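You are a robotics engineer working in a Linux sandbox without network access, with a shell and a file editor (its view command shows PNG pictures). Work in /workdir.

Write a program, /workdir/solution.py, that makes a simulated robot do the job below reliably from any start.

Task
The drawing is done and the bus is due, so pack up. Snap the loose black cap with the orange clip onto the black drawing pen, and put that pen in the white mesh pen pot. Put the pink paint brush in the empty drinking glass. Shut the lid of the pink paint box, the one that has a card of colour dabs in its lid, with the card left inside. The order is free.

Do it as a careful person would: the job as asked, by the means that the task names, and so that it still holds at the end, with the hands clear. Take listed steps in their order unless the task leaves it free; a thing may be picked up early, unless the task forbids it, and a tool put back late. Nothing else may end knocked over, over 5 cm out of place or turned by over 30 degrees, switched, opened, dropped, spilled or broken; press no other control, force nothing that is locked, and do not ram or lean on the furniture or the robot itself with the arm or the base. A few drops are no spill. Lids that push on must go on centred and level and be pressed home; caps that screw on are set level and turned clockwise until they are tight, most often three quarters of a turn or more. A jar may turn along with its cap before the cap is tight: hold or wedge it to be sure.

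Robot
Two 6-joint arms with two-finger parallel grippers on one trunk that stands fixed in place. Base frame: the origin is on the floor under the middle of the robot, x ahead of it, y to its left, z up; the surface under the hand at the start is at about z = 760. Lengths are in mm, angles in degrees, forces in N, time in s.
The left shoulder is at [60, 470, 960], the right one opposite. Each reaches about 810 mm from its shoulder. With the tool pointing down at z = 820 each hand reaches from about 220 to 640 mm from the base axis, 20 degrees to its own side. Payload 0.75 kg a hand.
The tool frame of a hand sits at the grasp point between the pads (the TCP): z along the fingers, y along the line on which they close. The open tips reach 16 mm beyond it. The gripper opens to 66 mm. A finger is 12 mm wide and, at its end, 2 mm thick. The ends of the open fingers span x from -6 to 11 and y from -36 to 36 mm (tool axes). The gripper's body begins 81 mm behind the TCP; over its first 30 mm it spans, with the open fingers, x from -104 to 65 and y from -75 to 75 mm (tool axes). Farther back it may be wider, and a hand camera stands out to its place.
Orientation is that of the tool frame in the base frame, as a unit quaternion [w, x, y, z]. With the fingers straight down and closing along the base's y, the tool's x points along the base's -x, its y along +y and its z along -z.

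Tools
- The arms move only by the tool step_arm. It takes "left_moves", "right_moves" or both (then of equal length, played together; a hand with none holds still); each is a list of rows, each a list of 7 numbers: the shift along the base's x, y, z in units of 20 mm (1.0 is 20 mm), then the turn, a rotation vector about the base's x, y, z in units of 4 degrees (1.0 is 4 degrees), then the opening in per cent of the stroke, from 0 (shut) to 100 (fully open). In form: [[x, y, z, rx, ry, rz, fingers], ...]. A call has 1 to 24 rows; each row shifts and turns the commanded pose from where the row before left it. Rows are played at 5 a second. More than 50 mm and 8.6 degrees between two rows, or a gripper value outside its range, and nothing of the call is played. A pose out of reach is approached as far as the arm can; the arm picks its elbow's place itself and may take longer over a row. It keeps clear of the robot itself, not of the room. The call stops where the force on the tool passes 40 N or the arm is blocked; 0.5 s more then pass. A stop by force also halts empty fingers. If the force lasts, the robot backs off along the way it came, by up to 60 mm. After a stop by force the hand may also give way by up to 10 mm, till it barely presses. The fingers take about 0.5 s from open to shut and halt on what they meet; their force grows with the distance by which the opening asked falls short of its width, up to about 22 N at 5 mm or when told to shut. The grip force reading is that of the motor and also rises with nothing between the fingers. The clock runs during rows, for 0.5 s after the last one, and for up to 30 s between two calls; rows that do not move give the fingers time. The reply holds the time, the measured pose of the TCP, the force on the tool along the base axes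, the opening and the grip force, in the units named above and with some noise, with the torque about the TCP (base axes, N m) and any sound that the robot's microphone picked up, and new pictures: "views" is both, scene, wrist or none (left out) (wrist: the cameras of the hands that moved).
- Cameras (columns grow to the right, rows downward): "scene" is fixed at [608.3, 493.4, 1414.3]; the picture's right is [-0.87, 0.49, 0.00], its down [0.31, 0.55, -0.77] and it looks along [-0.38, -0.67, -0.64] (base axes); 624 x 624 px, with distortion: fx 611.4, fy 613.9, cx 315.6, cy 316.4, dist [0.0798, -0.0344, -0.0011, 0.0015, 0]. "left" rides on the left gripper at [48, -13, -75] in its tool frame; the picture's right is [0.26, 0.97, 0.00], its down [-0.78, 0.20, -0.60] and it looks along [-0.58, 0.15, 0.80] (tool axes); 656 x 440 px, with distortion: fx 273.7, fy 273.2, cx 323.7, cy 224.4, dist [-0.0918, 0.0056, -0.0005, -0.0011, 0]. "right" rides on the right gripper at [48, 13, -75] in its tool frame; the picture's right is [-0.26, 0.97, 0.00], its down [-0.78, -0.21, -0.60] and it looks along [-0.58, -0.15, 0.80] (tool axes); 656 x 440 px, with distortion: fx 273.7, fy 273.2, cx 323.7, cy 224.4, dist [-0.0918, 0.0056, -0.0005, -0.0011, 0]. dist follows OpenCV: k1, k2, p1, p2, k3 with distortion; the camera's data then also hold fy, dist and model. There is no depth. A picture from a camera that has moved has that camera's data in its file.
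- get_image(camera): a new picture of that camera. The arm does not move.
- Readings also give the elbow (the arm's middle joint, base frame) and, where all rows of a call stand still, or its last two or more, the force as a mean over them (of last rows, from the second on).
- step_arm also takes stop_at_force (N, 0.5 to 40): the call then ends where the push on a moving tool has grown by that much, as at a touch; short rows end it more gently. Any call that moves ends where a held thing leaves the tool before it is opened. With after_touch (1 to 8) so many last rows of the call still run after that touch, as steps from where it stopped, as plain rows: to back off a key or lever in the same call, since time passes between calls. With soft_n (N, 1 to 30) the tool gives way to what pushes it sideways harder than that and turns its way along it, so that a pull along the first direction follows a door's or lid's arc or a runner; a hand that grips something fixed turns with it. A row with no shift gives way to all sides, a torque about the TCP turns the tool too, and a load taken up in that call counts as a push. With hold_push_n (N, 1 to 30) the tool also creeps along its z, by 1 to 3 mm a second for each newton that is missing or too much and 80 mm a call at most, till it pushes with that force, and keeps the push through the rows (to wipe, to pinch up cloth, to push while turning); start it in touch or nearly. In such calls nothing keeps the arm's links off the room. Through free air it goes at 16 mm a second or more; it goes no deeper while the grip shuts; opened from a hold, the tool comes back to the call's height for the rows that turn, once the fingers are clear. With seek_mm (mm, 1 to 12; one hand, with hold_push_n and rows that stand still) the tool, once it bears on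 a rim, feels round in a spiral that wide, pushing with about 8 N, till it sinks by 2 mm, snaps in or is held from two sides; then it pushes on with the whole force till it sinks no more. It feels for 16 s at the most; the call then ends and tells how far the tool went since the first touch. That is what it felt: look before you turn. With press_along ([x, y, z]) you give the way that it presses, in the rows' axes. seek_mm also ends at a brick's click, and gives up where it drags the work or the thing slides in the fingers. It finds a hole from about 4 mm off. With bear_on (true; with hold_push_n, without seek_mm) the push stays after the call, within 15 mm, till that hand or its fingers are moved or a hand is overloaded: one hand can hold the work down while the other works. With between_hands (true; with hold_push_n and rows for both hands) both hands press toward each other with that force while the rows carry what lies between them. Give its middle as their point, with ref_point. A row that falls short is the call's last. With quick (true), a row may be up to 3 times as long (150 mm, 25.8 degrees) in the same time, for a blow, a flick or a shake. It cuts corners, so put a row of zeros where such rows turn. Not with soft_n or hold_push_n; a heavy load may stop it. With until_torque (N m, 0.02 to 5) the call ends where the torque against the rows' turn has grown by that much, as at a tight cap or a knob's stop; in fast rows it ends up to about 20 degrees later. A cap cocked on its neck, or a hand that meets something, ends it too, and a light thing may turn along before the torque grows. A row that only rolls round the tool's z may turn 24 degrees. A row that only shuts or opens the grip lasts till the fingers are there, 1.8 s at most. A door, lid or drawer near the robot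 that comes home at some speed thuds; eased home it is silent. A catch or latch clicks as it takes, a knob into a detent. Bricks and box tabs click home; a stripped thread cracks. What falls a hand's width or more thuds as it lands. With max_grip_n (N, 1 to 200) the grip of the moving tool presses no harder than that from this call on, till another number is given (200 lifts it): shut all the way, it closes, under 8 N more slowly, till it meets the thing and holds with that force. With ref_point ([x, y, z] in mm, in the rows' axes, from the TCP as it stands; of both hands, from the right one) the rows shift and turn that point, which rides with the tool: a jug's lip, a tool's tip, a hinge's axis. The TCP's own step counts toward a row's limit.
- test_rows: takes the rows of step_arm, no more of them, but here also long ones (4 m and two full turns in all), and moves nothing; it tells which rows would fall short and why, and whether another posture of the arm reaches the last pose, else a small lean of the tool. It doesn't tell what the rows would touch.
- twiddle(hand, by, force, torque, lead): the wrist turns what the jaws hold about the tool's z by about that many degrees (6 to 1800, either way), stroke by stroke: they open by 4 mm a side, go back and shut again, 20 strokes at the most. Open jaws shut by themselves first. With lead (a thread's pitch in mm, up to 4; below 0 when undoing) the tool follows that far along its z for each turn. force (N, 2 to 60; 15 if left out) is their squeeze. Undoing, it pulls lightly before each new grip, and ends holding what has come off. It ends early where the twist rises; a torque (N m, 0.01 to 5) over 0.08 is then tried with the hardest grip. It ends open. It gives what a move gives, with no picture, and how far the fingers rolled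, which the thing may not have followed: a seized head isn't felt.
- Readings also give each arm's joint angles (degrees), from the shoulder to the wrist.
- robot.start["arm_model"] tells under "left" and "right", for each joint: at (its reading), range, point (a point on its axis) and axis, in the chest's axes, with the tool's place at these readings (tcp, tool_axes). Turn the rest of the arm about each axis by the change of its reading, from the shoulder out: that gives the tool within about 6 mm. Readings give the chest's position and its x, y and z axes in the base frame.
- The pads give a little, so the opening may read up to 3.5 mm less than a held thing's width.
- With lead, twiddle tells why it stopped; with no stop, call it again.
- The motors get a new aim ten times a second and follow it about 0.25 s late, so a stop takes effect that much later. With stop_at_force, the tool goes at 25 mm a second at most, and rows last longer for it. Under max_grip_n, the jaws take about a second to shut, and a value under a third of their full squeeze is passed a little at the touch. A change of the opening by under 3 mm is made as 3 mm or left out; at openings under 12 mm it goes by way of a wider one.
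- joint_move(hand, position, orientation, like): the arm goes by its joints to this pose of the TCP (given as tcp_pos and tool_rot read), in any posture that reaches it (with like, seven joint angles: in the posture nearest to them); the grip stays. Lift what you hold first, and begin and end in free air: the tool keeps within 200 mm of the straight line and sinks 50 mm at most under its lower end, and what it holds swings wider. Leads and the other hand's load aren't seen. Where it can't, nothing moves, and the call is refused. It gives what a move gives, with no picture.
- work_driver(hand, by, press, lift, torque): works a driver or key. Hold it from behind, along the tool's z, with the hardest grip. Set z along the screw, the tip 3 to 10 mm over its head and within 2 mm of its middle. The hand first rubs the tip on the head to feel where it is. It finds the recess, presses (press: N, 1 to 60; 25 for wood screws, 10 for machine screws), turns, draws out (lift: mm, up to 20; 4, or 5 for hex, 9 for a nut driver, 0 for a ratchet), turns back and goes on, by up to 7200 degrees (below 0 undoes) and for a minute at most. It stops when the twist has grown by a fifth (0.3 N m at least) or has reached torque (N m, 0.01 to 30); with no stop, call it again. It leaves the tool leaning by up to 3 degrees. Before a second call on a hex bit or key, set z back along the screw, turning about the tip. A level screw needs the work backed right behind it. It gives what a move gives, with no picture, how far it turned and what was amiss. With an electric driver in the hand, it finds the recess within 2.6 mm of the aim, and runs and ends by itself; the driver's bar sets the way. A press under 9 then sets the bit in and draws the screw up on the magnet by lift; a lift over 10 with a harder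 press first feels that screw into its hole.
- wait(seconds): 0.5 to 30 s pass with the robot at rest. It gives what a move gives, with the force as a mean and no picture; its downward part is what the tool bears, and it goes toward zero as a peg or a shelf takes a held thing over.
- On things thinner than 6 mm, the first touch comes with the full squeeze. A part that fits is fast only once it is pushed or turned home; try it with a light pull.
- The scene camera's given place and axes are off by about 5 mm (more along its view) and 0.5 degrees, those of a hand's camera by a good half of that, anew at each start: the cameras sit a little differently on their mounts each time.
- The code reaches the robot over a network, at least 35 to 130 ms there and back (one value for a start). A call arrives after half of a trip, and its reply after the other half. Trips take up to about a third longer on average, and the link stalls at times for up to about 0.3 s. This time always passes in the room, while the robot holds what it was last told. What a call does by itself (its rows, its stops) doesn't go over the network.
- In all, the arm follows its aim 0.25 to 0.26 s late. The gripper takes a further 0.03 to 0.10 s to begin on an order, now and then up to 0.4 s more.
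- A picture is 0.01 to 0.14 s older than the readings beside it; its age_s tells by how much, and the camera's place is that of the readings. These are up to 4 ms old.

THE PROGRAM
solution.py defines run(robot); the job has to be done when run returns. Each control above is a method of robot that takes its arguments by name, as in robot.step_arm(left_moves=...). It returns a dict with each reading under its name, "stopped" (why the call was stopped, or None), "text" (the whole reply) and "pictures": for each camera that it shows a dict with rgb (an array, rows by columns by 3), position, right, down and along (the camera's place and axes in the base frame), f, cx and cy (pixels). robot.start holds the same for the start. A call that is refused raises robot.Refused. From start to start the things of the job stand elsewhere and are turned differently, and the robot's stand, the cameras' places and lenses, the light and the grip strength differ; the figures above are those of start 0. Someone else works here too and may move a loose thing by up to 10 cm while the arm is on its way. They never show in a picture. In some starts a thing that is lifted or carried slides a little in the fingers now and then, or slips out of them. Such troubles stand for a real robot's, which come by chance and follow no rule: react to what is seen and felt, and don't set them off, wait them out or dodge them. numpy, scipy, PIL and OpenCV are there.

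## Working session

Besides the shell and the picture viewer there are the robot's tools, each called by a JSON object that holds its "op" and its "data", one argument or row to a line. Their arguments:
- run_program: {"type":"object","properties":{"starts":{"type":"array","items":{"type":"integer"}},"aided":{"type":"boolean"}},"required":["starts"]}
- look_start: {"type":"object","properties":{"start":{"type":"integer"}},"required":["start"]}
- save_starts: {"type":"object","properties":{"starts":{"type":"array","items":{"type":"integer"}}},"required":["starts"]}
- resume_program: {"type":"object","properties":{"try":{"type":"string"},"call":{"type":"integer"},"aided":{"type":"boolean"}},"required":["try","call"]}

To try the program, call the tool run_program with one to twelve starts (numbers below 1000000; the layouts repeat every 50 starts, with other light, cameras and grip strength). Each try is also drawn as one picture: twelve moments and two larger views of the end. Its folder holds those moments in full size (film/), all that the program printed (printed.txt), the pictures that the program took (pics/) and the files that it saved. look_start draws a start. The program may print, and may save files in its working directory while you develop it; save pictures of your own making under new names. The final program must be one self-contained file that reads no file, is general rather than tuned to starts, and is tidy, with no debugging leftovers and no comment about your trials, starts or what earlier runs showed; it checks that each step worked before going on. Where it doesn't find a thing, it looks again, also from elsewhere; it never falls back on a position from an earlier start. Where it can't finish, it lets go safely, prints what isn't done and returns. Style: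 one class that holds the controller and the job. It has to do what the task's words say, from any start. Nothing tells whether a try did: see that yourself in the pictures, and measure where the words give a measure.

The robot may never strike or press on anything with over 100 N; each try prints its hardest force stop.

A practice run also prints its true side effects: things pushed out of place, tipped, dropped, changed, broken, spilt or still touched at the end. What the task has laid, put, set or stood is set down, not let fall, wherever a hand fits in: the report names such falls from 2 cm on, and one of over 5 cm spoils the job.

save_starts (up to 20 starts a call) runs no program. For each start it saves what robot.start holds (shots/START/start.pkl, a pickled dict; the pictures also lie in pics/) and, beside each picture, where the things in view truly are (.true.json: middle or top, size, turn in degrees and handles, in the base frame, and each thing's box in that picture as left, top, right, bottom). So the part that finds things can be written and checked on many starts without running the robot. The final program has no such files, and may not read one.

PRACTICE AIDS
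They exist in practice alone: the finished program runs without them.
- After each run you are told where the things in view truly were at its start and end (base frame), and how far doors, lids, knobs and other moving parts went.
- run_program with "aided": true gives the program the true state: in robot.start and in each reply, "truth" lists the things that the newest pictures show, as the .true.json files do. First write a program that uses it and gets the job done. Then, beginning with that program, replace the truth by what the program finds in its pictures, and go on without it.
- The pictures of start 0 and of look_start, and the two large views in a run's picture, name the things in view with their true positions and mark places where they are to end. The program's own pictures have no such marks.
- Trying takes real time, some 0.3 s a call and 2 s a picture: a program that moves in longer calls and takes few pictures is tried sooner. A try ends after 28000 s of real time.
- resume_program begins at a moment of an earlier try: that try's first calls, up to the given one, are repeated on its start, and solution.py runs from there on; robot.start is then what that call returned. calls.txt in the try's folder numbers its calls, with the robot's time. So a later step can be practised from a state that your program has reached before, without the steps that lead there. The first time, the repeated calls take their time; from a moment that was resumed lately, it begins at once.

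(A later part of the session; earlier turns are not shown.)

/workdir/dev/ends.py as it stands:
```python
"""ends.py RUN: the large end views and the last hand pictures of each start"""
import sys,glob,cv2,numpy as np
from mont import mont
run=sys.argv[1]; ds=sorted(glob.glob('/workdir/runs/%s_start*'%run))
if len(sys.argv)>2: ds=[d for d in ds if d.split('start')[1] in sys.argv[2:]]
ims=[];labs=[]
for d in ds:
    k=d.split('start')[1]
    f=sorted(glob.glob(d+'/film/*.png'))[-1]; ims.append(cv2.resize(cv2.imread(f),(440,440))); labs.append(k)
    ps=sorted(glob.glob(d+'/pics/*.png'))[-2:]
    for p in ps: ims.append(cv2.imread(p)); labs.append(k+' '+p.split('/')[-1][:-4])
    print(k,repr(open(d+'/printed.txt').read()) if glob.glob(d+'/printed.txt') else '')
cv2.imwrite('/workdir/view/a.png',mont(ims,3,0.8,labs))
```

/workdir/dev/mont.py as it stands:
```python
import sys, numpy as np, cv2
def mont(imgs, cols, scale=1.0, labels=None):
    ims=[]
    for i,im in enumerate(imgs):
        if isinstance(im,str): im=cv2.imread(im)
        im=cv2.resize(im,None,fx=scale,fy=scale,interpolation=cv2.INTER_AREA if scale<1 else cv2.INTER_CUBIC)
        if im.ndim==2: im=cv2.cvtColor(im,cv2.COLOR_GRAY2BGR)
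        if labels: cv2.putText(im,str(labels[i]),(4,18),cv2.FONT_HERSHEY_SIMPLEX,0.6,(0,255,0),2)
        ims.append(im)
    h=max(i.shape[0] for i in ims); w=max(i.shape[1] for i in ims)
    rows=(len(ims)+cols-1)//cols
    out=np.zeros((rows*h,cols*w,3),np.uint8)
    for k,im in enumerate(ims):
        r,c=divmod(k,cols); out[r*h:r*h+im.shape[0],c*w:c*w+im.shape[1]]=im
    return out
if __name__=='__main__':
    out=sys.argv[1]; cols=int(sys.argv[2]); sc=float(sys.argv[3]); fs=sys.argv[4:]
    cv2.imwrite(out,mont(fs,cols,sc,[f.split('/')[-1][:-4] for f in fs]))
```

```bash
cd /workdir/dev; python3 ends.py 051 205 208 209
```

```text
205 ''
208 ''
209 'Trouble: no clear way for the right arm\n'
```

View /workdir/view/a.png

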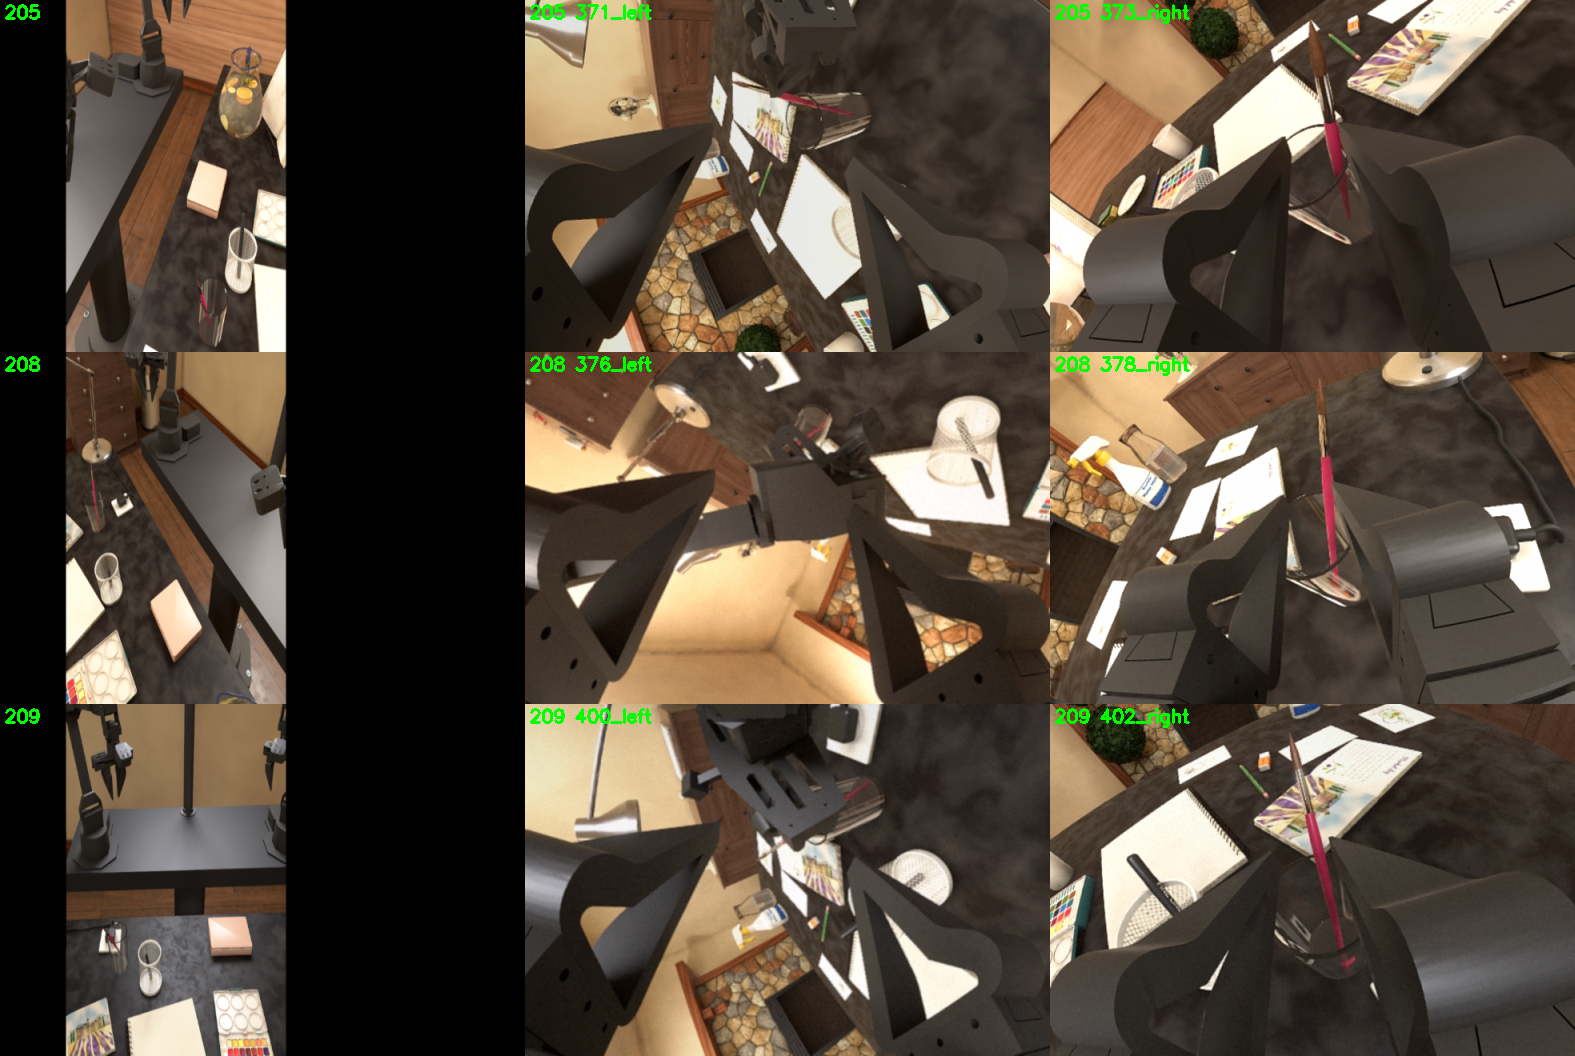

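```bash
cd /workdir/runs; for d in 0[2-5]*_start*; do f=$d/out.txt; [ -f $f ] || f=$d/printed.txt; [ -f $f ] || continue; n=$(grep -hE 'slipped|leaves the tool|left the tool|thud' $f | head -2 | cut -c1-170); [ -n "$n" ] && echo "$d: $n"; done; echo; grep -h 'Trouble' 04[3-9]*/printed.txt 05*/printed.txt | sort | uniq -c | sort -rn; ls -d 0[3-5]*_start* | wc -l
```

```text
033_start3:   [call 372 t 803.7 ] stopped in row 10 (right hand): the held thing left the tool; the commanded pose is now the measured one
039_start51: 153 t298 TROUBLE cap_pen : Slip('the pen slipped out of the right hand')
  [call 248 t 559.6 ] heard: thud
039_start52:   [call 194 t 398.4 ] heard: thud
194 t398 TROUBLE cap_pen : Slip('the cap slipped out of the left hand')
039_start54:   [call 179 t 375.8 ] heard: thud
039_start55:   [call 167 t 345.9 ] heard: thud
167 t346 TROUBLE cap_pen : Slip('the pen slipped out of the right hand')
041_start56: 174 t365 TROUBLE cap_pen : Slip('the cap slipped out of the left hand')
  [call 339 t 763.6 ] heard: thud, thud
041_start57:   [call 317 t 709.0 ] heard: thud, thud
317 t709 TROUBLE stow brush glass : Slip('the brush slipped out of the right hand')
041_start58:   [call 163 t 343.5 ] heard: thud, thud
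163 t344 TROUBLE cap_pen : Slip('the cap slipped out of the left hand')

     10 Trouble: no hand gets a view of the table
      5 Trouble: too few good views of the paint pans
      2 Trouble: the glass has been moved
      2 Trouble: the brush has turned in the fingers
      1 Trouble: the paint box has been moved
      1 Trouble: the cap is no longer where it was
      1 Trouble: the brush is no longer where it was
      1 Trouble: no clear way for the right arm
      1 Trouble: injected
93
```

```bash
cd /workdir; cmp dev/core.py solution.py && echo same
```

```text
same
```

{"op": "run_program", "data": {
  "starts": [210,211,212,213,214,215,216,217,218,219]
}}

```text
start 210: the program ran to its end; ended at 672 s after 314 calls; force stops 0; side effects: none; picture: runs/052_start210/film.png
truly, at the start (base frame, mm): black drawing pen middle [480.0, 47.0, 765.0], turned 0.0 degrees; pen pot middle [560.0, 20.0, 809.0], turned -90.0 degrees; round paint brush middle [351.0, -83.0, 763.0], turned 44.0 degrees; drinking glass middle [508.0, -116.0, 813.0], turned 79.0 degrees; new paint box lid middle [489.0, 230.0, 836.0], turned to 112.7 degrees (shut 0.0, open 185.0); desk lamp plug middle [390.0, -260.0, 772.0], turned -90.0 degrees; colour swatch card middle [487.0, 230.0, 834.0], turned -90.0 degrees; new slate paint pan middle [375.0, 187.0, 775.0], turned -90.0 degrees; new sepia paint pan middle [375.0, 205.0, 775.0], turned -90.0 degrees; new black paint pan middle [375.0, 168.0, 775.0], turned -90.0 degrees; new olive paint pan middle [375.0, 224.0, 775.0], turned -90.0 degrees; black pen cap middle [390.0, 129.0, 778.0], turned -90.0 degrees; new umber paint pan middle [375.0, 242.0, 775.0], turned -90.0 degrees; new cobalt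 paint pan middle [396.0, 187.0, 775.0], turned -90.0 degrees; new mint green paint pan middle [396.0, 205.0, 775.0], turned -90.0 degrees; new deep green paint pan middle [396.0, 168.0, 775.0], turned -90.0 degrees
truly, at the end (base frame, mm): black drawing pen middle [548.0, 28.0, 824.0], turned 132.0 degrees; pen pot middle [560.0, 20.0, 809.0], turned -90.0 degrees; round paint brush middle [505.0, -59.0, 852.0], turned 30.0 degrees; drinking glass middle [485.0, -68.0, 813.0], turned 80.0 degrees; new paint box lid middle [398.0, 231.0, 788.0], turned to -0.0 degrees (shut 0.0, open 185.0); desk lamp cord middle [340.0, -382.0, 767.0]; desk lamp plug middle [390.0, -260.0, 772.0], turned -90.0 degrees; new paint box middle [399.0, 231.0, 771.0], turned -90.0 degrees; glass water jug middle [459.0, 597.0, 873.0], turned -90.0 degrees; desk lamp middle [479.0, -590.0, 988.0], turned 110.0 degrees; desk lamp switch middle [395.0, -571.0, 782.0], slid to -0.0 (shut 0.0, open 2.0)
truly, parts that move: new paint box lid turns from 0 (shut) to 185 (open) degrees: 112.7 at the start, -0 to 112.7 on the way, -0 at the end; desk lamp switch slides from 0 (shut) to 2 (open) mm: -0 at the start, -0 to -0 on the way, -0 at the end; pocket journal cover turns from 0 (shut) to 180 (open) degrees: 180 at the start, 180 to 180 on the way, 180 at the end; top sketchbook page turns from 0 (shut) to 178 (open) degrees: -0 at the start, -0 to -0 on the way, -0 at the end; used paint box lid turns from 0 (shut) to 185 (open) degrees: 183.2 at the start, 183.2 to 183.2 on the way, 183.2 at the end

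start 211: the program ran to its end; ended at 762 s after 344 calls; force stops 0; side effects: none; picture: runs/052_start211/film.png
truly, at the start (base frame, mm): black drawing pen middle [530.0, -103.0, 765.0], turned 0.0 degrees; pen pot middle [610.0, -130.0, 809.0], turned -90.0 degrees; round paint brush middle [365.0, -155.0, 763.0], turned 100.0 degrees; drinking glass middle [582.0, -226.0, 813.0], turned 2.0 degrees; new paint box lid middle [539.0, 80.0, 836.0], turned to 112.7 degrees (shut 0.0, open 185.0); new sienna paint pan middle [425.0, 130.0, 775.0], turned -90.0 degrees; new sap green paint pan middle [425.0, 111.0, 775.0], turned -90.0 degrees; new umber paint pan middle [425.0, 92.0, 775.0], turned -90.0 degrees; new olive paint pan middle [425.0, 74.0, 775.0], turned -90.0 degrees; new teal paint pan middle [446.0, 130.0, 775.0], turned -90.0 degrees; new sky blue paint pan middle [446.0, 111.0, 775.0], turned -90.0 degrees; new indigo paint pan middle [446.0, 92.0, 775.0], turned -90.0 degrees; new sepia paint pan middle [425.0, 55.0, 775.0], turned -90.0 degrees; colour swatch card middle [537.0, 80.0, 834.0], turned -90.0 degrees; new turquoise paint pan middle [446.0, 74.0, 775.0], turned -90.0 degrees; new slate paint pan middle [425.0, 37.0, 775.0], turned -90.0 degrees
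truly, at the end (base frame, mm): black drawing pen middle [630.0, -130.0, 833.0], turned -105.0 degrees; pen pot middle [610.0, -130.0, 809.0], turned -90.0 degrees; round paint brush middle [552.0, -282.0, 852.0], turned -28.0 degrees; drinking glass middle [532.0, -274.0, 813.0], turned 2.0 degrees; new paint box lid middle [446.0, 81.0, 788.0], turned to -0.0 degrees (shut 0.0, open 185.0); lime slice middle [468.0, 376.0, 898.0], turned -90.0 degrees; glass water jug middle [509.0, 447.0, 873.0], turned -90.0 degrees; desk lamp plug middle [440.0, -410.0, 772.0], turned -90.0 degrees; desk lamp cord middle [390.0, -532.0, 767.0]
truly, parts that move: new paint box lid turns from 0 (shut) to 185 (open) degrees: 112.7 at the start, -0 to 112.7 on the way, -0 at the end; desk lamp switch slides from 0 (shut) to 2 (open) mm: -0 at the start, -0 to -0 on the way, -0 at the end; pocket journal cover turns from 0 (shut) to 180 (open) degrees: 180 at the start, 180 to 180 on the way, 180 at the end; top sketchbook page turns from 0 (shut) to 178 (open) degrees: -0 at the start, -0 to -0 on the way, -0 at the end; used paint box lid turns from 0 (shut) to 185 (open) degrees: 183.2 at the start, 183.2 to 183.2 on the way, 183.2 at the end

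start 212: the program ran to its end; ended at 748 s after 329 calls; force stops 0; side effects: none; picture: runs/052_start212/film.png
truly, at the start (base frame, mm): black drawing pen middle [480.0, -53.0, 765.0], turned 0.0 degrees; pen pot middle [560.0, -80.0, 809.0], turned -90.0 degrees; round paint brush middle [374.0, -180.0, 763.0], turned -82.0 degrees; drinking glass middle [464.0, -205.0, 813.0], turned 79.0 degrees; new paint box lid middle [489.0, 130.0, 836.0], turned to 112.7 degrees (shut 0.0, open 185.0); new slate paint pan middle [375.0, 87.0, 775.0], turned -90.0 degrees; new sepia paint pan middle [375.0, 105.0, 775.0], turned -90.0 degrees; new black paint pan middle [375.0, 68.0, 775.0], turned -90.0 degrees; new olive paint pan middle [375.0, 124.0, 775.0], turned -90.0 degrees; colour swatch card middle [487.0, 130.0, 834.0], turned -90.0 degrees; new umber paint pan middle [375.0, 142.0, 775.0], turned -90.0 degrees; black pen cap middle [390.0, 29.0, 778.0], turned -90.0 degrees; new cobalt paint pan middle [396.0, 87.0, 775.0], turned -90.0 degrees; new mint green paint pan middle [396.0, 105.0, 775.0], turned -90.0 degrees; new sap green paint pan middle [375.0, 161.0, 775.0], turned -90.0 degrees; new deep green paint pan middle [396.0, 68.0, 775.0], turned -90.0 degrees
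truly, at the end (base frame, mm): black drawing pen middle [578.0, -82.0, 832.0], turned 42.0 degrees; pen pot middle [560.0, -80.0, 809.0], turned -90.0 degrees; round paint brush middle [533.0, -260.0, 851.0], turned 2.0 degrees; drinking glass middle [512.0, -260.0, 813.0], turned 79.0 degrees; new paint box lid middle [398.0, 132.0, 788.0], turned to -0.0 degrees (shut 0.0, open 185.0); desk lamp plug middle [390.0, -360.0, 772.0], turned -90.0 degrees; desk lamp cord middle [340.0, -481.0, 767.0]; new paint box middle [398.0, 132.0, 771.0], turned -90.0 degrees
truly, parts that move: new paint box lid turns from 0 (shut) to 185 (open) degrees: 112.7 at the start, -0 to 112.7 on the way, -0 at the end; desk lamp switch slides from 0 (shut) to 2 (open) mm: -0 at the start, -0 to -0 on the way, -0 at the end; pocket journal cover turns from 0 (shut) to 180 (open) degrees: 180 at the start, 180 to 180 on the way, 180 at the end; used paint box lid turns from 0 (shut) to 185 (open) degrees: 183.2 at the start, 183.2 to 183.2 on the way, 183.2 at the end; top sketchbook page turns from 0 (shut) to 178 (open) degrees: -0 at the start, -0 to -0 on the way, -0 at the end

start 213: the program ran to its end; ended at 765 s after 350 calls; force stops 0; side effects: none; picture: runs/052_start213/film.png
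truly, at the start (base frame, mm): black drawing pen middle [530.0, -53.0, 765.0], turned 0.0 degrees; pen pot middle [592.0, -152.0, 809.0], turned -87.0 degrees; round paint brush middle [430.0, -96.0, 763.0], turned 48.0 degrees; drinking glass middle [567.0, -279.0, 813.0], turned 142.0 degrees; new paint box lid middle [539.0, 130.0, 836.0], turned to 112.7 degrees (shut 0.0, open 185.0); new slate paint pan middle [425.0, 87.0, 775.0], turned -90.0 degrees; new sepia paint pan middle [425.0, 105.0, 775.0], turned -90.0 degrees; new black paint pan middle [425.0, 68.0, 775.0], turned -90.0 degrees; new olive paint pan middle [425.0, 124.0, 775.0], turned -90.0 degrees; new umber paint pan middle [425.0, 142.0, 775.0], turned -90.0 degrees; black pen cap middle [440.0, 29.0, 778.0], turned -90.0 degrees; new sap green paint pan middle [425.0, 161.0, 775.0], turned -90.0 degrees; new cobalt paint pan middle [446.0, 87.0, 775.0], turned -90.0 degrees; new mint green paint pan middle [446.0, 105.0, 775.0], turned -90.0 degrees; new deep green paint pan middle [446.0, 68.0, 775.0], turned -90.0 degrees; new turquoise paint pan middle [446.0, 124.0, 775.0], turned -90.0 degrees
truly, at the end (base frame, mm): black drawing pen middle [573.0, -151.0, 832.0], turned 173.0 degrees; pen pot middle [592.0, -152.0, 809.0], turned -87.0 degrees; round paint brush middle [588.0, -283.0, 852.0], turned -25.0 degrees; drinking glass middle [567.0, -279.0, 813.0], turned 142.0 degrees; new paint box lid middle [448.0, 131.0, 788.0], turned to -0.0 degrees (shut 0.0, open 185.0); desk lamp plug middle [440.0, -360.0, 772.0], turned -90.0 degrees; desk lamp cord middle [390.0, -481.0, 767.0]; new paint box middle [449.0, 131.0, 771.0], turned -90.0 degrees
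truly, parts that move: new paint box lid turns from 0 (shut) to 185 (open) degrees: 112.7 at the start, -0 to 112.7 on the way, -0 at the end; desk lamp switch slides from 0 (shut) to 2 (open) mm: -0 at the start, -0 to -0 on the way, -0 at the end; pocket journal cover turns from 0 (shut) to 180 (open) degrees: 180 at the start, 180 to 180 on the way, 180 at the end; top sketchbook page turns from 0 (shut) to 178 (open) degrees: -0 at the start, -0 to -0 on the way, -0 at the end; used paint box lid turns from 0 (shut) to 185 (open) degrees: 183.2 at the start, 183.2 to 183.2 on the way, 183.2 at the end

start 214: the program ran to its end; ended at 724 s after 334 calls; force stops 0; side effects: none; picture: runs/052_start214/film.png
truly, at the start (base frame, mm): black drawing pen middle [480.0, -53.0, 765.0], turned 0.0 degrees; pen pot middle [560.0, -80.0, 809.0], turned -90.0 degrees; round paint brush middle [378.0, -101.0, 763.0], turned 144.0 degrees; drinking glass middle [388.0, -241.0, 813.0], turned 53.0 degrees; new paint box lid middle [489.0, 130.0, 836.0], turned to 112.7 degrees (shut 0.0, open 185.0); colour swatch card middle [487.0, 130.0, 834.0], turned -90.0 degrees; new umber paint pan middle [375.0, 142.0, 775.0], turned -90.0 degrees; new olive paint pan middle [375.0, 124.0, 775.0], turned -90.0 degrees; new sap green paint pan middle [375.0, 161.0, 775.0], turned -90.0 degrees; new sepia paint pan middle [375.0, 105.0, 775.0], turned -90.0 degrees; new sienna paint pan middle [375.0, 180.0, 775.0], turned -90.0 degrees; new indigo paint pan middle [396.0, 142.0, 775.0], turned -90.0 degrees; new turquoise paint pan middle [396.0, 124.0, 775.0], turned -90.0 degrees; new slate paint pan middle [375.0, 87.0, 775.0], turned -90.0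 degrees; new sky blue paint pan middle [396.0, 161.0, 775.0], turned -90.0 degrees; new mint green paint pan middle [396.0, 105.0, 775.0], turned -90.0 degrees
truly, at the end (base frame, mm): black drawing pen middle [570.0, -63.0, 832.0], turned 65.0 degrees; pen pot middle [560.0, -80.0, 809.0], turned -90.0 degrees; round paint brush middle [391.0, -216.0, 857.0], turned 75.0 degrees; drinking glass middle [388.0, -241.0, 813.0], turned 53.0 degrees; new paint box lid middle [398.0, 131.0, 788.0], turned to -0.0 degrees (shut 0.0, open 185.0); rosemary sprig middle [438.0, 494.0, 884.0], turned -91.0 degrees; rosemary sprig middle [441.0, 465.0, 879.0], turned -85.0 degrees; desk lamp plug middle [390.0, -360.0, 772.0], turned -90.0 degrees; glass water jug middle [459.0, 497.0, 873.0], turned -90.0 degrees; desk lamp cord middle [340.0, -481.0, 767.0]; new paint box middle [398.0, 131.0, 771.0], turned -90.0 degrees
truly, parts that move: new paint box lid turns from 0 (shut) to 185 (open) degrees: 112.7 at the start, 0 to 112.7 on the way, -0 at the end; desk lamp switch slides from 0 (shut) to 2 (open) mm: -0 at the start, -0 to -0 on the way, -0 at the end; pocket journal cover turns from 0 (shut) to 180 (open) degrees: 180 at the start, 180 to 180 on the way, 180 at the end; top sketchbook page turns from 0 (shut) to 178 (open) degrees: -0 at the start, -0 to -0 on the way, -0 at the end; used paint box lid turns from 0 (shut) to 185 (open) degrees: 183.2 at the start, 183.2 to 183.2 on the way, 183.2 at the end

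start 215: the program ran to its end; ended at 777 s after 347 calls; force stops 0; side effects: none; picture: runs/052_start215/film.png
truly, at the start (base frame, mm): black drawing pen middle [480.0, -53.0, 765.0], turned 0.0 degrees; pen pot middle [560.0, -80.0, 809.0], turned -90.0 degrees; round paint brush middle [436.0, -101.0, 763.0], turned -99.0 degrees; drinking glass middle [496.0, -272.0, 813.0], turned 140.0 degrees; new paint box lid middle [489.0, 130.0, 836.0], turned to 112.7 degrees (shut 0.0, open 185.0); new sepia paint pan middle [375.0, 105.0, 775.0], turned -90.0 degrees; new olive paint pan middle [375.0, 124.0, 775.0], turned -90.0 degrees; new slate paint pan middle [375.0, 87.0, 775.0], turned -90.0 degrees; new umber paint pan middle [375.0, 142.0, 775.0], turned -90.0 degrees; new black paint pan middle [375.0, 68.0, 775.0], turned -90.0 degrees; new sap green paint pan middle [375.0, 161.0, 775.0], turned -90.0 degrees; colour swatch card middle [487.0, 130.0, 834.0], turned -90.0 degrees; new mint green paint pan middle [396.0, 105.0, 775.0], turned -90.0 degrees; new sienna paint pan middle [375.0, 180.0, 775.0], turned -90.0 degrees; new turquoise paint pan middle [396.0, 124.0, 775.0], turned -90.0 degrees; new cobalt paint pan middle [396.0, 87.0, 775.0], turned -90.0 degrees
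truly, at the end (base frame, mm): black drawing pen middle [579.0, -81.0, 833.0], turned -152.0 degrees; pen pot middle [560.0, -80.0, 809.0], turned -90.0 degrees; round paint brush middle [501.0, -252.0, 852.0], turned 72.0 degrees; drinking glass middle [496.0, -272.0, 813.0], turned 140.0 degrees; new paint box lid middle [398.0, 131.0, 788.0], turned to -0.0 degrees (shut 0.0, open 185.0); desk lamp plug middle [390.0, -360.0, 772.0], turned -90.0 degrees; glass water jug middle [459.0, 497.0, 873.0], turned -90.0 degrees; desk lamp cord middle [340.0, -481.0, 767.0]; new paint box middle [399.0, 131.0, 771.0], turned -90.0 degrees
truly, parts that move: new paint box lid turns from 0 (shut) to 185 (open) degrees: 112.7 at the start, -0 to 112.7 on the way, -0 at the end; desk lamp switch slides from 0 (shut) to 2 (open) mm: -0 at the start, -0 to -0 on the way, -0 at the end; pocket journal cover turns from 0 (shut) to 180 (open) degrees: 180 at the start, 180 to 180 on the way, 180 at the end; top sketchbook page turns from 0 (shut) to 178 (open) degrees: -0 at the start, -0 to -0 on the way, -0 at the end; used paint box lid turns from 0 (shut) to 185 (open) degrees: 183.2 at the start, 183.2 to 183.2 on the way, 183.2 at the end

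start 216: the program ran to its end; ended at 708 s after 326 calls; force stops 0; side effects: none; picture: runs/052_start216/film.png
truly, at the start (base frame, mm): black drawing pen middle [530.0, 97.0, 765.0], turned 0.0 degrees; pen pot middle [593.0, 52.0, 809.0], turned -97.0 degrees; round paint brush middle [421.0, -73.0, 763.0], turned -31.0 degrees; drinking glass middle [535.0, -204.0, 813.0], turned -168.0 degrees; new paint box lid middle [539.0, 280.0, 836.0], turned to 112.7 degrees (shut 0.0, open 185.0); new sepia paint pan middle [425.0, 255.0, 775.0], turned -90.0 degrees; new slate paint pan middle [425.0, 237.0, 775.0], turned -90.0 degrees; new olive paint pan middle [425.0, 274.0, 775.0], turned -90.0 degrees; new black paint pan middle [425.0, 218.0, 775.0], turned -90.0 degrees; new umber paint pan middle [425.0, 292.0, 775.0], turned -90.0 degrees; colour swatch card middle [537.0, 280.0, 834.0], turned -90.0 degrees; new sap green paint pan middle [425.0, 311.0, 775.0], turned -90.0 degrees; new mint green paint pan middle [446.0, 255.0, 775.0], turned -90.0 degrees; new cobalt paint pan middle [446.0, 237.0, 775.0], turned -90.0 degrees; black pen cap middle [440.0, 179.0, 778.0], turned -90.0 degrees; new turquoise paint pan middle [446.0, 274.0, 775.0], turned -90.0 degrees
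truly, at the end (base frame, mm): black drawing pen middle [589.0, 55.0, 820.0], turned -127.0 degrees; pen pot middle [593.0, 52.0, 809.0], turned -97.0 degrees; round paint brush middle [556.0, -204.0, 852.0], turned 0.0 degrees; drinking glass middle [535.0, -204.0, 813.0], turned -168.0 degrees; new paint box lid middle [448.0, 281.0, 788.0], turned to -0.0 degrees (shut 0.0, open 185.0); desk lamp cord middle [390.0, -331.0, 767.0]; desk lamp plug middle [440.0, -210.0, 772.0], turned -90.0 degrees; new paint box middle [448.0, 281.0, 771.0], turned -90.0 degrees; desk lamp middle [529.0, -540.0, 988.0], turned 110.0 degrees; desk lamp switch middle [446.0, -521.0, 782.0], slid to -0.0 (shut 0.0, open 2.0)
truly, parts that move: new paint box lid turns from 0 (shut) to 185 (open) degrees: 112.7 at the start, -0 to 112.7 on the way, -0 at the end; desk lamp switch slides from 0 (shut) to 2 (open) mm: -0 at the start, -0 to -0 on the way, -0 at the end; pocket journal cover turns from 0 (shut) to 180 (open) degrees: 180 at the start, 180 to 180 on the way, 180 at the end; top sketchbook page turns from 0 (shut) to 178 (open) degrees: -0 at the start, -0 to -0 on the way, -0 at the end; used paint box lid turns from 0 (shut) to 185 (open) degrees: 183.2 at the start, 183.2 to 183.2 on the way, 183.2 at the end

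start 217: the program ran to its end; ended at 738 s after 346 calls; force stops 0; side effects: none; picture: runs/052_start217/film.png
truly, at the start (base frame, mm): black drawing pen middle [480.0, 47.0, 765.0], turned 0.0 degrees; pen pot middle [544.0, -5.0, 809.0], turned 88.0 degrees; round paint brush middle [356.0, -129.0, 763.0], turned -157.0 degrees; drinking glass middle [472.0, -262.0, 813.0], turned -20.0 degrees; new paint box lid middle [489.0, 230.0, 836.0], turned to 112.7 degrees (shut 0.0, open 185.0); colour swatch card middle [487.0, 230.0, 834.0], turned -90.0 degrees; new olive paint pan middle [375.0, 224.0, 775.0], turned -90.0 degrees; new sepia paint pan middle [375.0, 205.0, 775.0], turned -90.0 degrees; new umber paint pan middle [375.0, 242.0, 775.0], turned -90.0 degrees; new turquoise paint pan middle [396.0, 224.0, 775.0], turned -90.0 degrees; new slate paint pan middle [375.0, 187.0, 775.0], turned -90.0 degrees; new mint green paint pan middle [396.0, 205.0, 775.0], turned -90.0 degrees; new sap green paint pan middle [375.0, 261.0, 775.0], turned -90.0 degrees; new indigo paint pan middle [396.0, 242.0, 775.0], turned -90.0 degrees; new cobalt paint pan middle [396.0, 187.0, 775.0], turned -90.0 degrees; new sky blue paint pan middle [396.0, 261.0, 775.0], turned -90.0 degrees
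truly, at the end (base frame, mm): black drawing pen middle [529.0, 1.0, 824.0], turned -153.0 degrees; pen pot middle [544.0, -5.0, 809.0], turned 88.0 degrees; round paint brush middle [483.0, -244.0, 851.0], turned 56.0 degrees; drinking glass middle [472.0, -262.0, 813.0], turned -20.0 degrees; new paint box lid middle [397.0, 231.0, 788.0], turned to -0.0 degrees (shut 0.0, open 185.0); desk lamp cord middle [340.0, -381.0, 767.0]; desk lamp plug middle [390.0, -260.0, 772.0], turned -90.0 degrees; new paint box middle [398.0, 231.0, 771.0], turned -90.0 degrees; rosemary sprig middle [438.0, 594.0, 884.0], turned -91.0 degrees; rosemary sprig middle [441.0, 565.0, 879.0], turned -85.0 degrees; glass water jug middle [459.0, 597.0, 873.0], turned -90.0 degrees; desk lamp middle [479.0, -590.0, 988.0], turned 110.0 degrees; desk lamp switch middle [396.0, -571.0, 782.0], slid to -0.0 (shut 0.0, open 2.0)
truly, parts that move: new paint box lid turns from 0 (shut) to 185 (open) degrees: 112.7 at the start, -0 to 112.7 on the way, -0 at the end; desk lamp switch slides from 0 (shut) to 2 (open) mm: -0 at the start, -0 to -0 on the way, -0 at the end; pocket journal cover turns from 0 (shut) to 180 (open) degrees: 180 at the start, 180 to 180 on the way, 180 at the end; top sketchbook page turns from 0 (shut) to 178 (open) degrees: -0 at the start, -0 to -0 on the way, -0 at the end; used paint box lid turns from 0 (shut) to 185 (open) degrees: 183.2 at the start, 183.2 to 183.2 on the way, 183.2 at the end

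start 218: the program ran to its end; ended at 724 s after 337 calls; force stops 0; side effects: none; picture: runs/052_start218/film.png
truly, at the start (base frame, mm): black drawing pen middle [480.0, 47.0, 765.0], turned 0.0 degrees; pen pot middle [547.0, -8.0, 809.0], turned -93.0 degrees; round paint brush middle [387.0, -15.0, 763.0], turned -74.0 degrees; drinking glass middle [495.0, -182.0, 813.0], turned -119.0 degrees; new paint box lid middle [489.0, 230.0, 836.0], turned to 112.7 degrees (shut 0.0, open 185.0); new black paint pan middle [375.0, 168.0, 775.0], turned -90.0 degrees; new slate paint pan middle [375.0, 187.0, 775.0], turned -90.0 degrees; black pen cap middle [390.0, 129.0, 778.0], turned -90.0 degrees; colour swatch card middle [487.0, 230.0, 834.0], turned -90.0 degrees; new sepia paint pan middle [375.0, 205.0, 775.0], turned -90.0 degrees; new deep green paint pan middle [396.0, 168.0, 775.0], turned -90.0 degrees; new olive paint pan middle [375.0, 224.0, 775.0], turned -90.0 degrees; new cobalt paint pan middle [396.0, 187.0, 775.0], turned -90.0 degrees; new mint green paint pan middle [396.0, 205.0, 775.0], turned -90.0 degrees; new umber paint pan middle [375.0, 242.0, 775.0], turned -90.0 degrees; new turquoise paint pan middle [396.0, 224.0, 775.0], turned -90.0 degrees
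truly, at the end (base frame, mm): black drawing pen middle [539.0, 4.0, 824.0], turned 114.0 degrees; pen pot middle [547.0, -8.0, 809.0], turned -93.0 degrees; round paint brush middle [513.0, -171.0, 851.0], turned 35.0 degrees; drinking glass middle [495.0, -182.0, 813.0], turned -119.0 degrees; new paint box lid middle [398.0, 231.0, 788.0], turned to -0.0 degrees (shut 0.0, open 185.0); desk lamp cord middle [340.0, -381.0, 767.0]; desk lamp plug middle [390.0, -260.0, 772.0], turned -90.0 degrees; new paint box middle [399.0, 231.0, 771.0], turned -90.0 degrees; glass water jug middle [459.0, 597.0, 873.0], turned -90.0 degrees; desk lamp middle [479.0, -590.0, 988.0], turned 110.0 degrees; desk lamp switch middle [396.0, -571.0, 782.0], slid to -0.0 (shut 0.0, open 2.0)
truly, parts that move: new paint box lid turns from 0 (shut) to 185 (open) degrees: 112.7 at the start, -0 to 112.7 on the way, -0 at the end; pocket journal cover turns from 0 (shut) to 180 (open) degrees: 180 at the start, 180 to 180 on the way, 180 at the end; desk lamp switch slides from 0 (shut) to 2 (open) mm: -0 at the start, -0 to -0 on the way, -0 at the end; top sketchbook page turns from 0 (shut) to 178 (open) degrees: -0 at the start, -0 to -0 on the way, -0 at the end; used paint box lid turns from 0 (shut) to 185 (open) degrees: 183.2 at the start, 183.2 to 183.2 on the way, 183.2 at the end

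start 219: the program ran to its end; ended at 720 s after 335 calls; force stops 0; side effects: none; picture: runs/052_start219/film.png
truly, at the start (base frame, mm): black drawing pen middle [480.0, -53.0, 765.0], turned 0.0 degrees; pen pot middle [560.0, -80.0, 809.0], turned -90.0 degrees; round paint brush middle [375.0, -209.0, 763.0], turned 25.0 degrees; drinking glass middle [515.0, -351.0, 813.0], turned -51.0 degrees; new paint box lid middle [489.0, 130.0, 836.0], turned to 112.7 degrees (shut 0.0, open 185.0); desk lamp plug middle [390.0, -360.0, 772.0], turned -90.0 degrees; new slate paint pan middle [375.0, 87.0, 775.0], turned -90.0 degrees; new black paint pan middle [375.0, 68.0, 775.0], turned -90.0 degrees; new sepia paint pan middle [375.0, 105.0, 775.0], turned -90.0 degrees; new olive paint pan middle [375.0, 124.0, 775.0], turned -90.0 degrees; black pen cap middle [390.0, 29.0, 778.0], turned -90.0 degrees; colour swatch card middle [487.0, 130.0, 834.0], turned -90.0 degrees; new umber paint pan middle [375.0, 142.0, 775.0], turned -90.0 degrees; new cobalt paint pan middle [396.0, 87.0, 775.0], turned -90.0 degrees; new deep green paint pan middle [396.0, 68.0, 775.0], turned -90.0 degrees; new mint green paint pan middle [396.0, 105.0, 775.0], turned -90.0 degrees
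truly, at the end (base frame, mm): black drawing pen middle [561.0, -63.0, 832.0], turned -99.0 degrees; pen pot middle [560.0, -80.0, 809.0], turned -90.0 degrees; round paint brush middle [531.0, -365.0, 852.0], turned -38.0 degrees; drinking glass middle [515.0, -351.0, 813.0], turned -51.0 degrees; new paint box lid middle [398.0, 132.0, 788.0], turned to -0.0 degrees (shut 0.0, open 185.0); desk lamp plug middle [390.0, -360.0, 772.0], turned -90.0 degrees; glass water jug middle [459.0, 497.0, 873.0], turned -90.0 degrees; desk lamp cord middle [340.0, -482.0, 767.0]; new paint box middle [398.0, 132.0, 771.0], turned -90.0 degrees
truly, parts that move: new paint box lid turns from 0 (shut) to 185 (open) degrees: 112.7 at the start, -0 to 112.7 on the way, -0 at the end; desk lamp switch slides from 0 (shut) to 2 (open) mm: -0 at the start, -0 to -0 on the way, -0 at the end; pocket journal cover turns from 0 (shut) to 180 (open) degrees: 180 at the start, 180 to 180 on the way, 180 at the end; top sketchbook page turns from 0 (shut) to 178 (open) degrees: -0 at the start, -0 to -0 on the way, -0 at the end; used paint box lid turns from 0 (shut) to 185 (open) degrees: 183.2 at the start, 183.2 to 183.2 on the way, 183.2 at the end
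```

```bash
cd /workdir; cd dev; cat > ends2.py <<'EOF'
"""ends2.py RUN: the two large end views of each start's film"""
import sys,glob,cv2,numpy as np
run=sys.argv[1]; ds=sorted(glob.glob('/workdir/runs/%s_start*'%run))
if len(sys.argv)>2: ds=[d for d in ds if d.split('start')[1] in sys.argv[2:]]
im=cv2.imread(ds[0]+'/film.png'); print(im.shape, sorted(x.split('/')[-1] for x in glob.glob(ds[0]+'/film/*')))
EOF
python3 ends2.py 052; cat mont.py; cat ../runs/052_start*/printed.txt
```

```text
(1000, 1280, 3) ['00_0s.png', '01_23s.png', '02_47s.png', '03_81s.png', '04_112s.png', '05_146s.png', '06_189s.png', '07_244s.png', '08_306s.png', '09_446s.png', '10_555s.png', '11_672s.png']
import sys, numpy as np, cv2
def mont(imgs, cols, scale=1.0, labels=None):
    ims=[]
    for i,im in enumerate(imgs):
        if isinstance(im,str): im=cv2.imread(im)
        im=cv2.resize(im,None,fx=scale,fy=scale,interpolation=cv2.INTER_AREA if scale<1 else cv2.INTER_CUBIC)
        if im.ndim==2: im=cv2.cvtColor(im,cv2.COLOR_GRAY2BGR)
        if labels: cv2.putText(im,str(labels[i]),(4,18),cv2.FONT_HERSHEY_SIMPLEX,0.6,(0,255,0),2)
        ims.append(im)
    h=max(i.shape[0] for i in ims); w=max(i.shape[1] for i in ims)
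    rows=(len(ims)+cols-1)//cols
    out=np.zeros((rows*h,cols*w,3),np.uint8)
    for k,im in enumerate(ims):
        r,c=divmod(k,cols); out[r*h:r*h+im.shape[0],c*w:c*w+im.shape[1]]=im
    return out
if __name__=='__main__':
    out=sys.argv[1]; cols=int(sys.argv[2]); sc=float(sys.argv[3]); fs=sys.argv[4:]
    cv2.imwrite(out,mont(fs,cols,sc,[f.split('/')[-1][:-4] for f in fs]))
```

View /workdir/runs/052_start210/film.png

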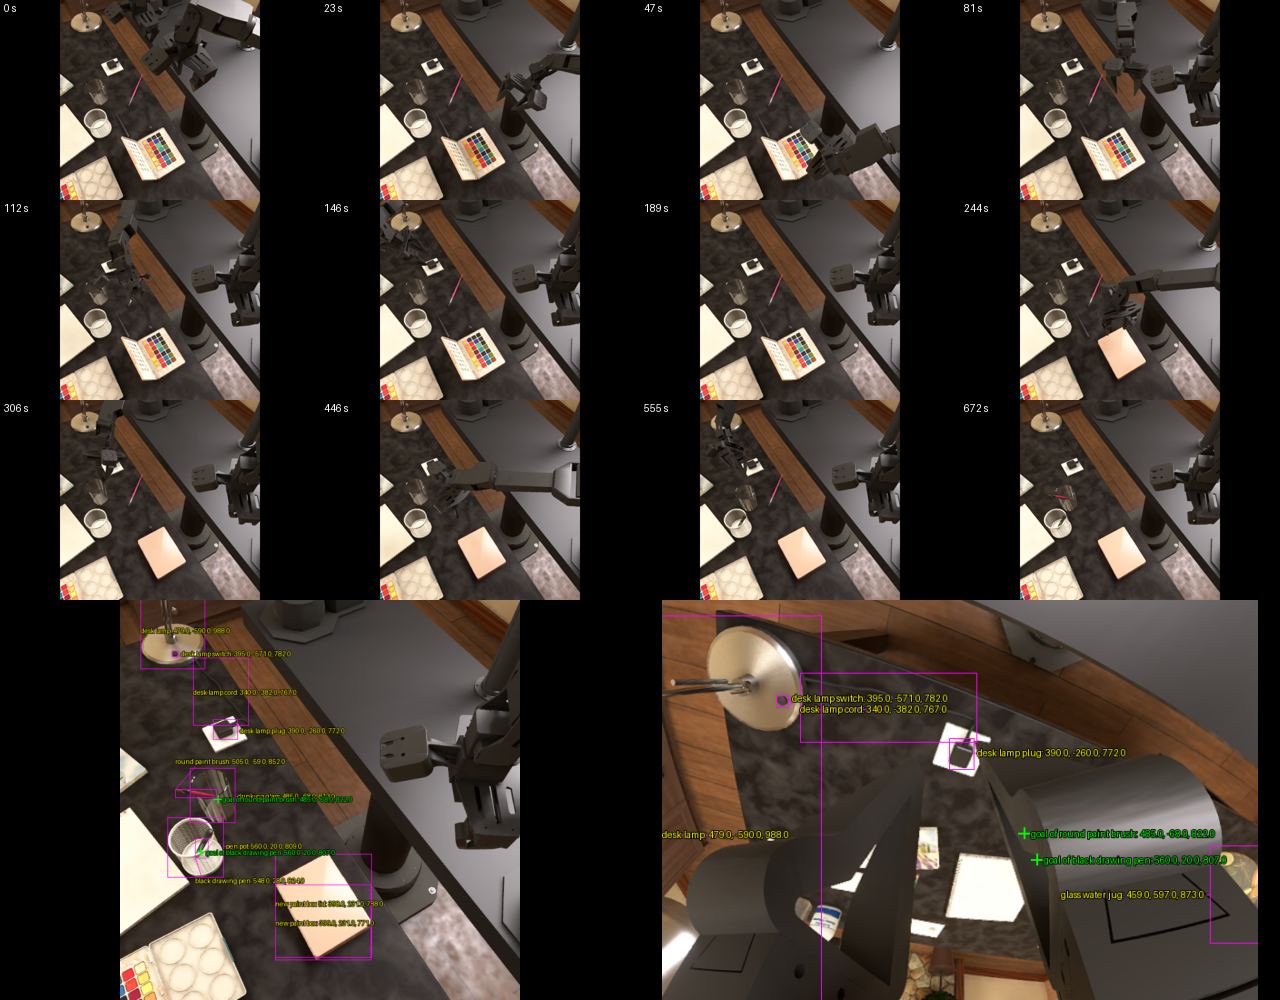

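```bash
cd /workdir/dev; export OMP_NUM_THREADS=1; ls ../runs/052_start210 ; ls ../runs/052_start210/pics | tail -40 | tr '\n' ' '; grep -n get_image ../runs/052_start210/calls.txt | tail -22 | tr '\n' ';'; grep -c . ../runs/052_start210/calls.txt
```

```text
calls.txt
film
film.png
pics
printed.txt
solution.py
272_left.json 272_left.png 277_right.json 277_right.png 279_left.json 279_left.png 283_right.json 283_right.png 288_right.json 288_right.png 291_right.json 291_right.png 294_right.json 294_right.png 299_right.json 299_right.png 304_right.json 304_right.png 307_right.json 307_right.png 312_right.json 312_right.png 315_right.json 315_right.png 321_right.json 321_right.png 333_left.json 333_left.png 336_left.json 336_left.png 338_right.json 338_right.png 348_left.json 348_left.png 350_right.json 350_right.png 355_left.json 355_left.png 357_right.json 357_right.png 226:226 502.6 s get_image;230:230 511.1 s get_image;232:232 512.3 s get_image;237:237 518.1 s get_image;239:239 519.2 s get_image;243:243 526.7 s get_image;247:247 538.6 s get_image;250:250 544.1 s get_image;253:253 547.2 s get_image;257:257 555.3 s get_image;262:262 570.4 s get_image;265:265 583.5 s get_image;269:269 594.1 s get_image;272:272 600.4 s get_image;278:278 612.3 s get_image;289:289 634.7 s get_image;292:292 641.5 s get_image;294:294 642.6 s get_image;303:303 655.2 s get_image;305:305 656.4 s get_image;310:310 661.9 s get_image;312:312 663.1 s get_image;314
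```

```bash
cd /workdir/dev; export OMP_NUM_THREADS=1; cat > ends2.py <<'EOF'
"""ends2.py RUN [starts]: the pen over the pot (both hands), and the end scene, of each start"""
import sys,glob,cv2,numpy as np
from mont import mont
run=sys.argv[1]; ds=sorted(glob.glob('/workdir/runs/%s_start*'%run))
if len(sys.argv)>2: ds=[d for d in ds if d.split('start')[1] in sys.argv[2:]]
ims=[];labs=[]
for d in ds:
    k=d.split('start')[1]; ps=sorted(glob.glob(d+'/pics/*.png')); n=[int(p.split('/')[-1][:3]) for p in ps]
    pairs=[(ps[i],ps[i+1]) for i in range(len(ps)-1) if n[i+1]-n[i]==2 and ps[i][-8:]!=ps[i+1][-8:]]
    for p in pairs[-6]: ims.append(cv2.imread(p)); labs.append(k+' '+p.split('/')[-1][:-4])
    f=cv2.imread(sorted(glob.glob(d+'/film/*.png'))[-1]); ims.append(cv2.resize(f[f.shape[0]//3:],(656,440))); labs.append(k+' end')
cv2.imwrite('/workdir/view/a.png',mont(ims,3,0.8,labs))
EOF
python3 ends2.py 052 211 212 213 214 215; cp ../view/a.png ../view/b.png; python3 ends2.py 052 216 217 218 219 210
```

```text
Traceback (most recent call last):
  File "/workdir/dev/ends2.py", line 10, in <module>
    for p in pairs[-6]: ims.append(cv2.imread(p)); labs.append(k+' '+p.split('/')[-1][:-4])
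             ~~~~~^^^^
IndexError: list index out of range
Traceback (most recent call last):
  File "/workdir/dev/ends2.py", line 10, in <module>
    for p in pairs[-6]: ims.append(cv2.imread(p)); labs.append(k+' '+p.split('/')[-1][:-4])
             ~~~~~^^^^
IndexError: list index out of range
```

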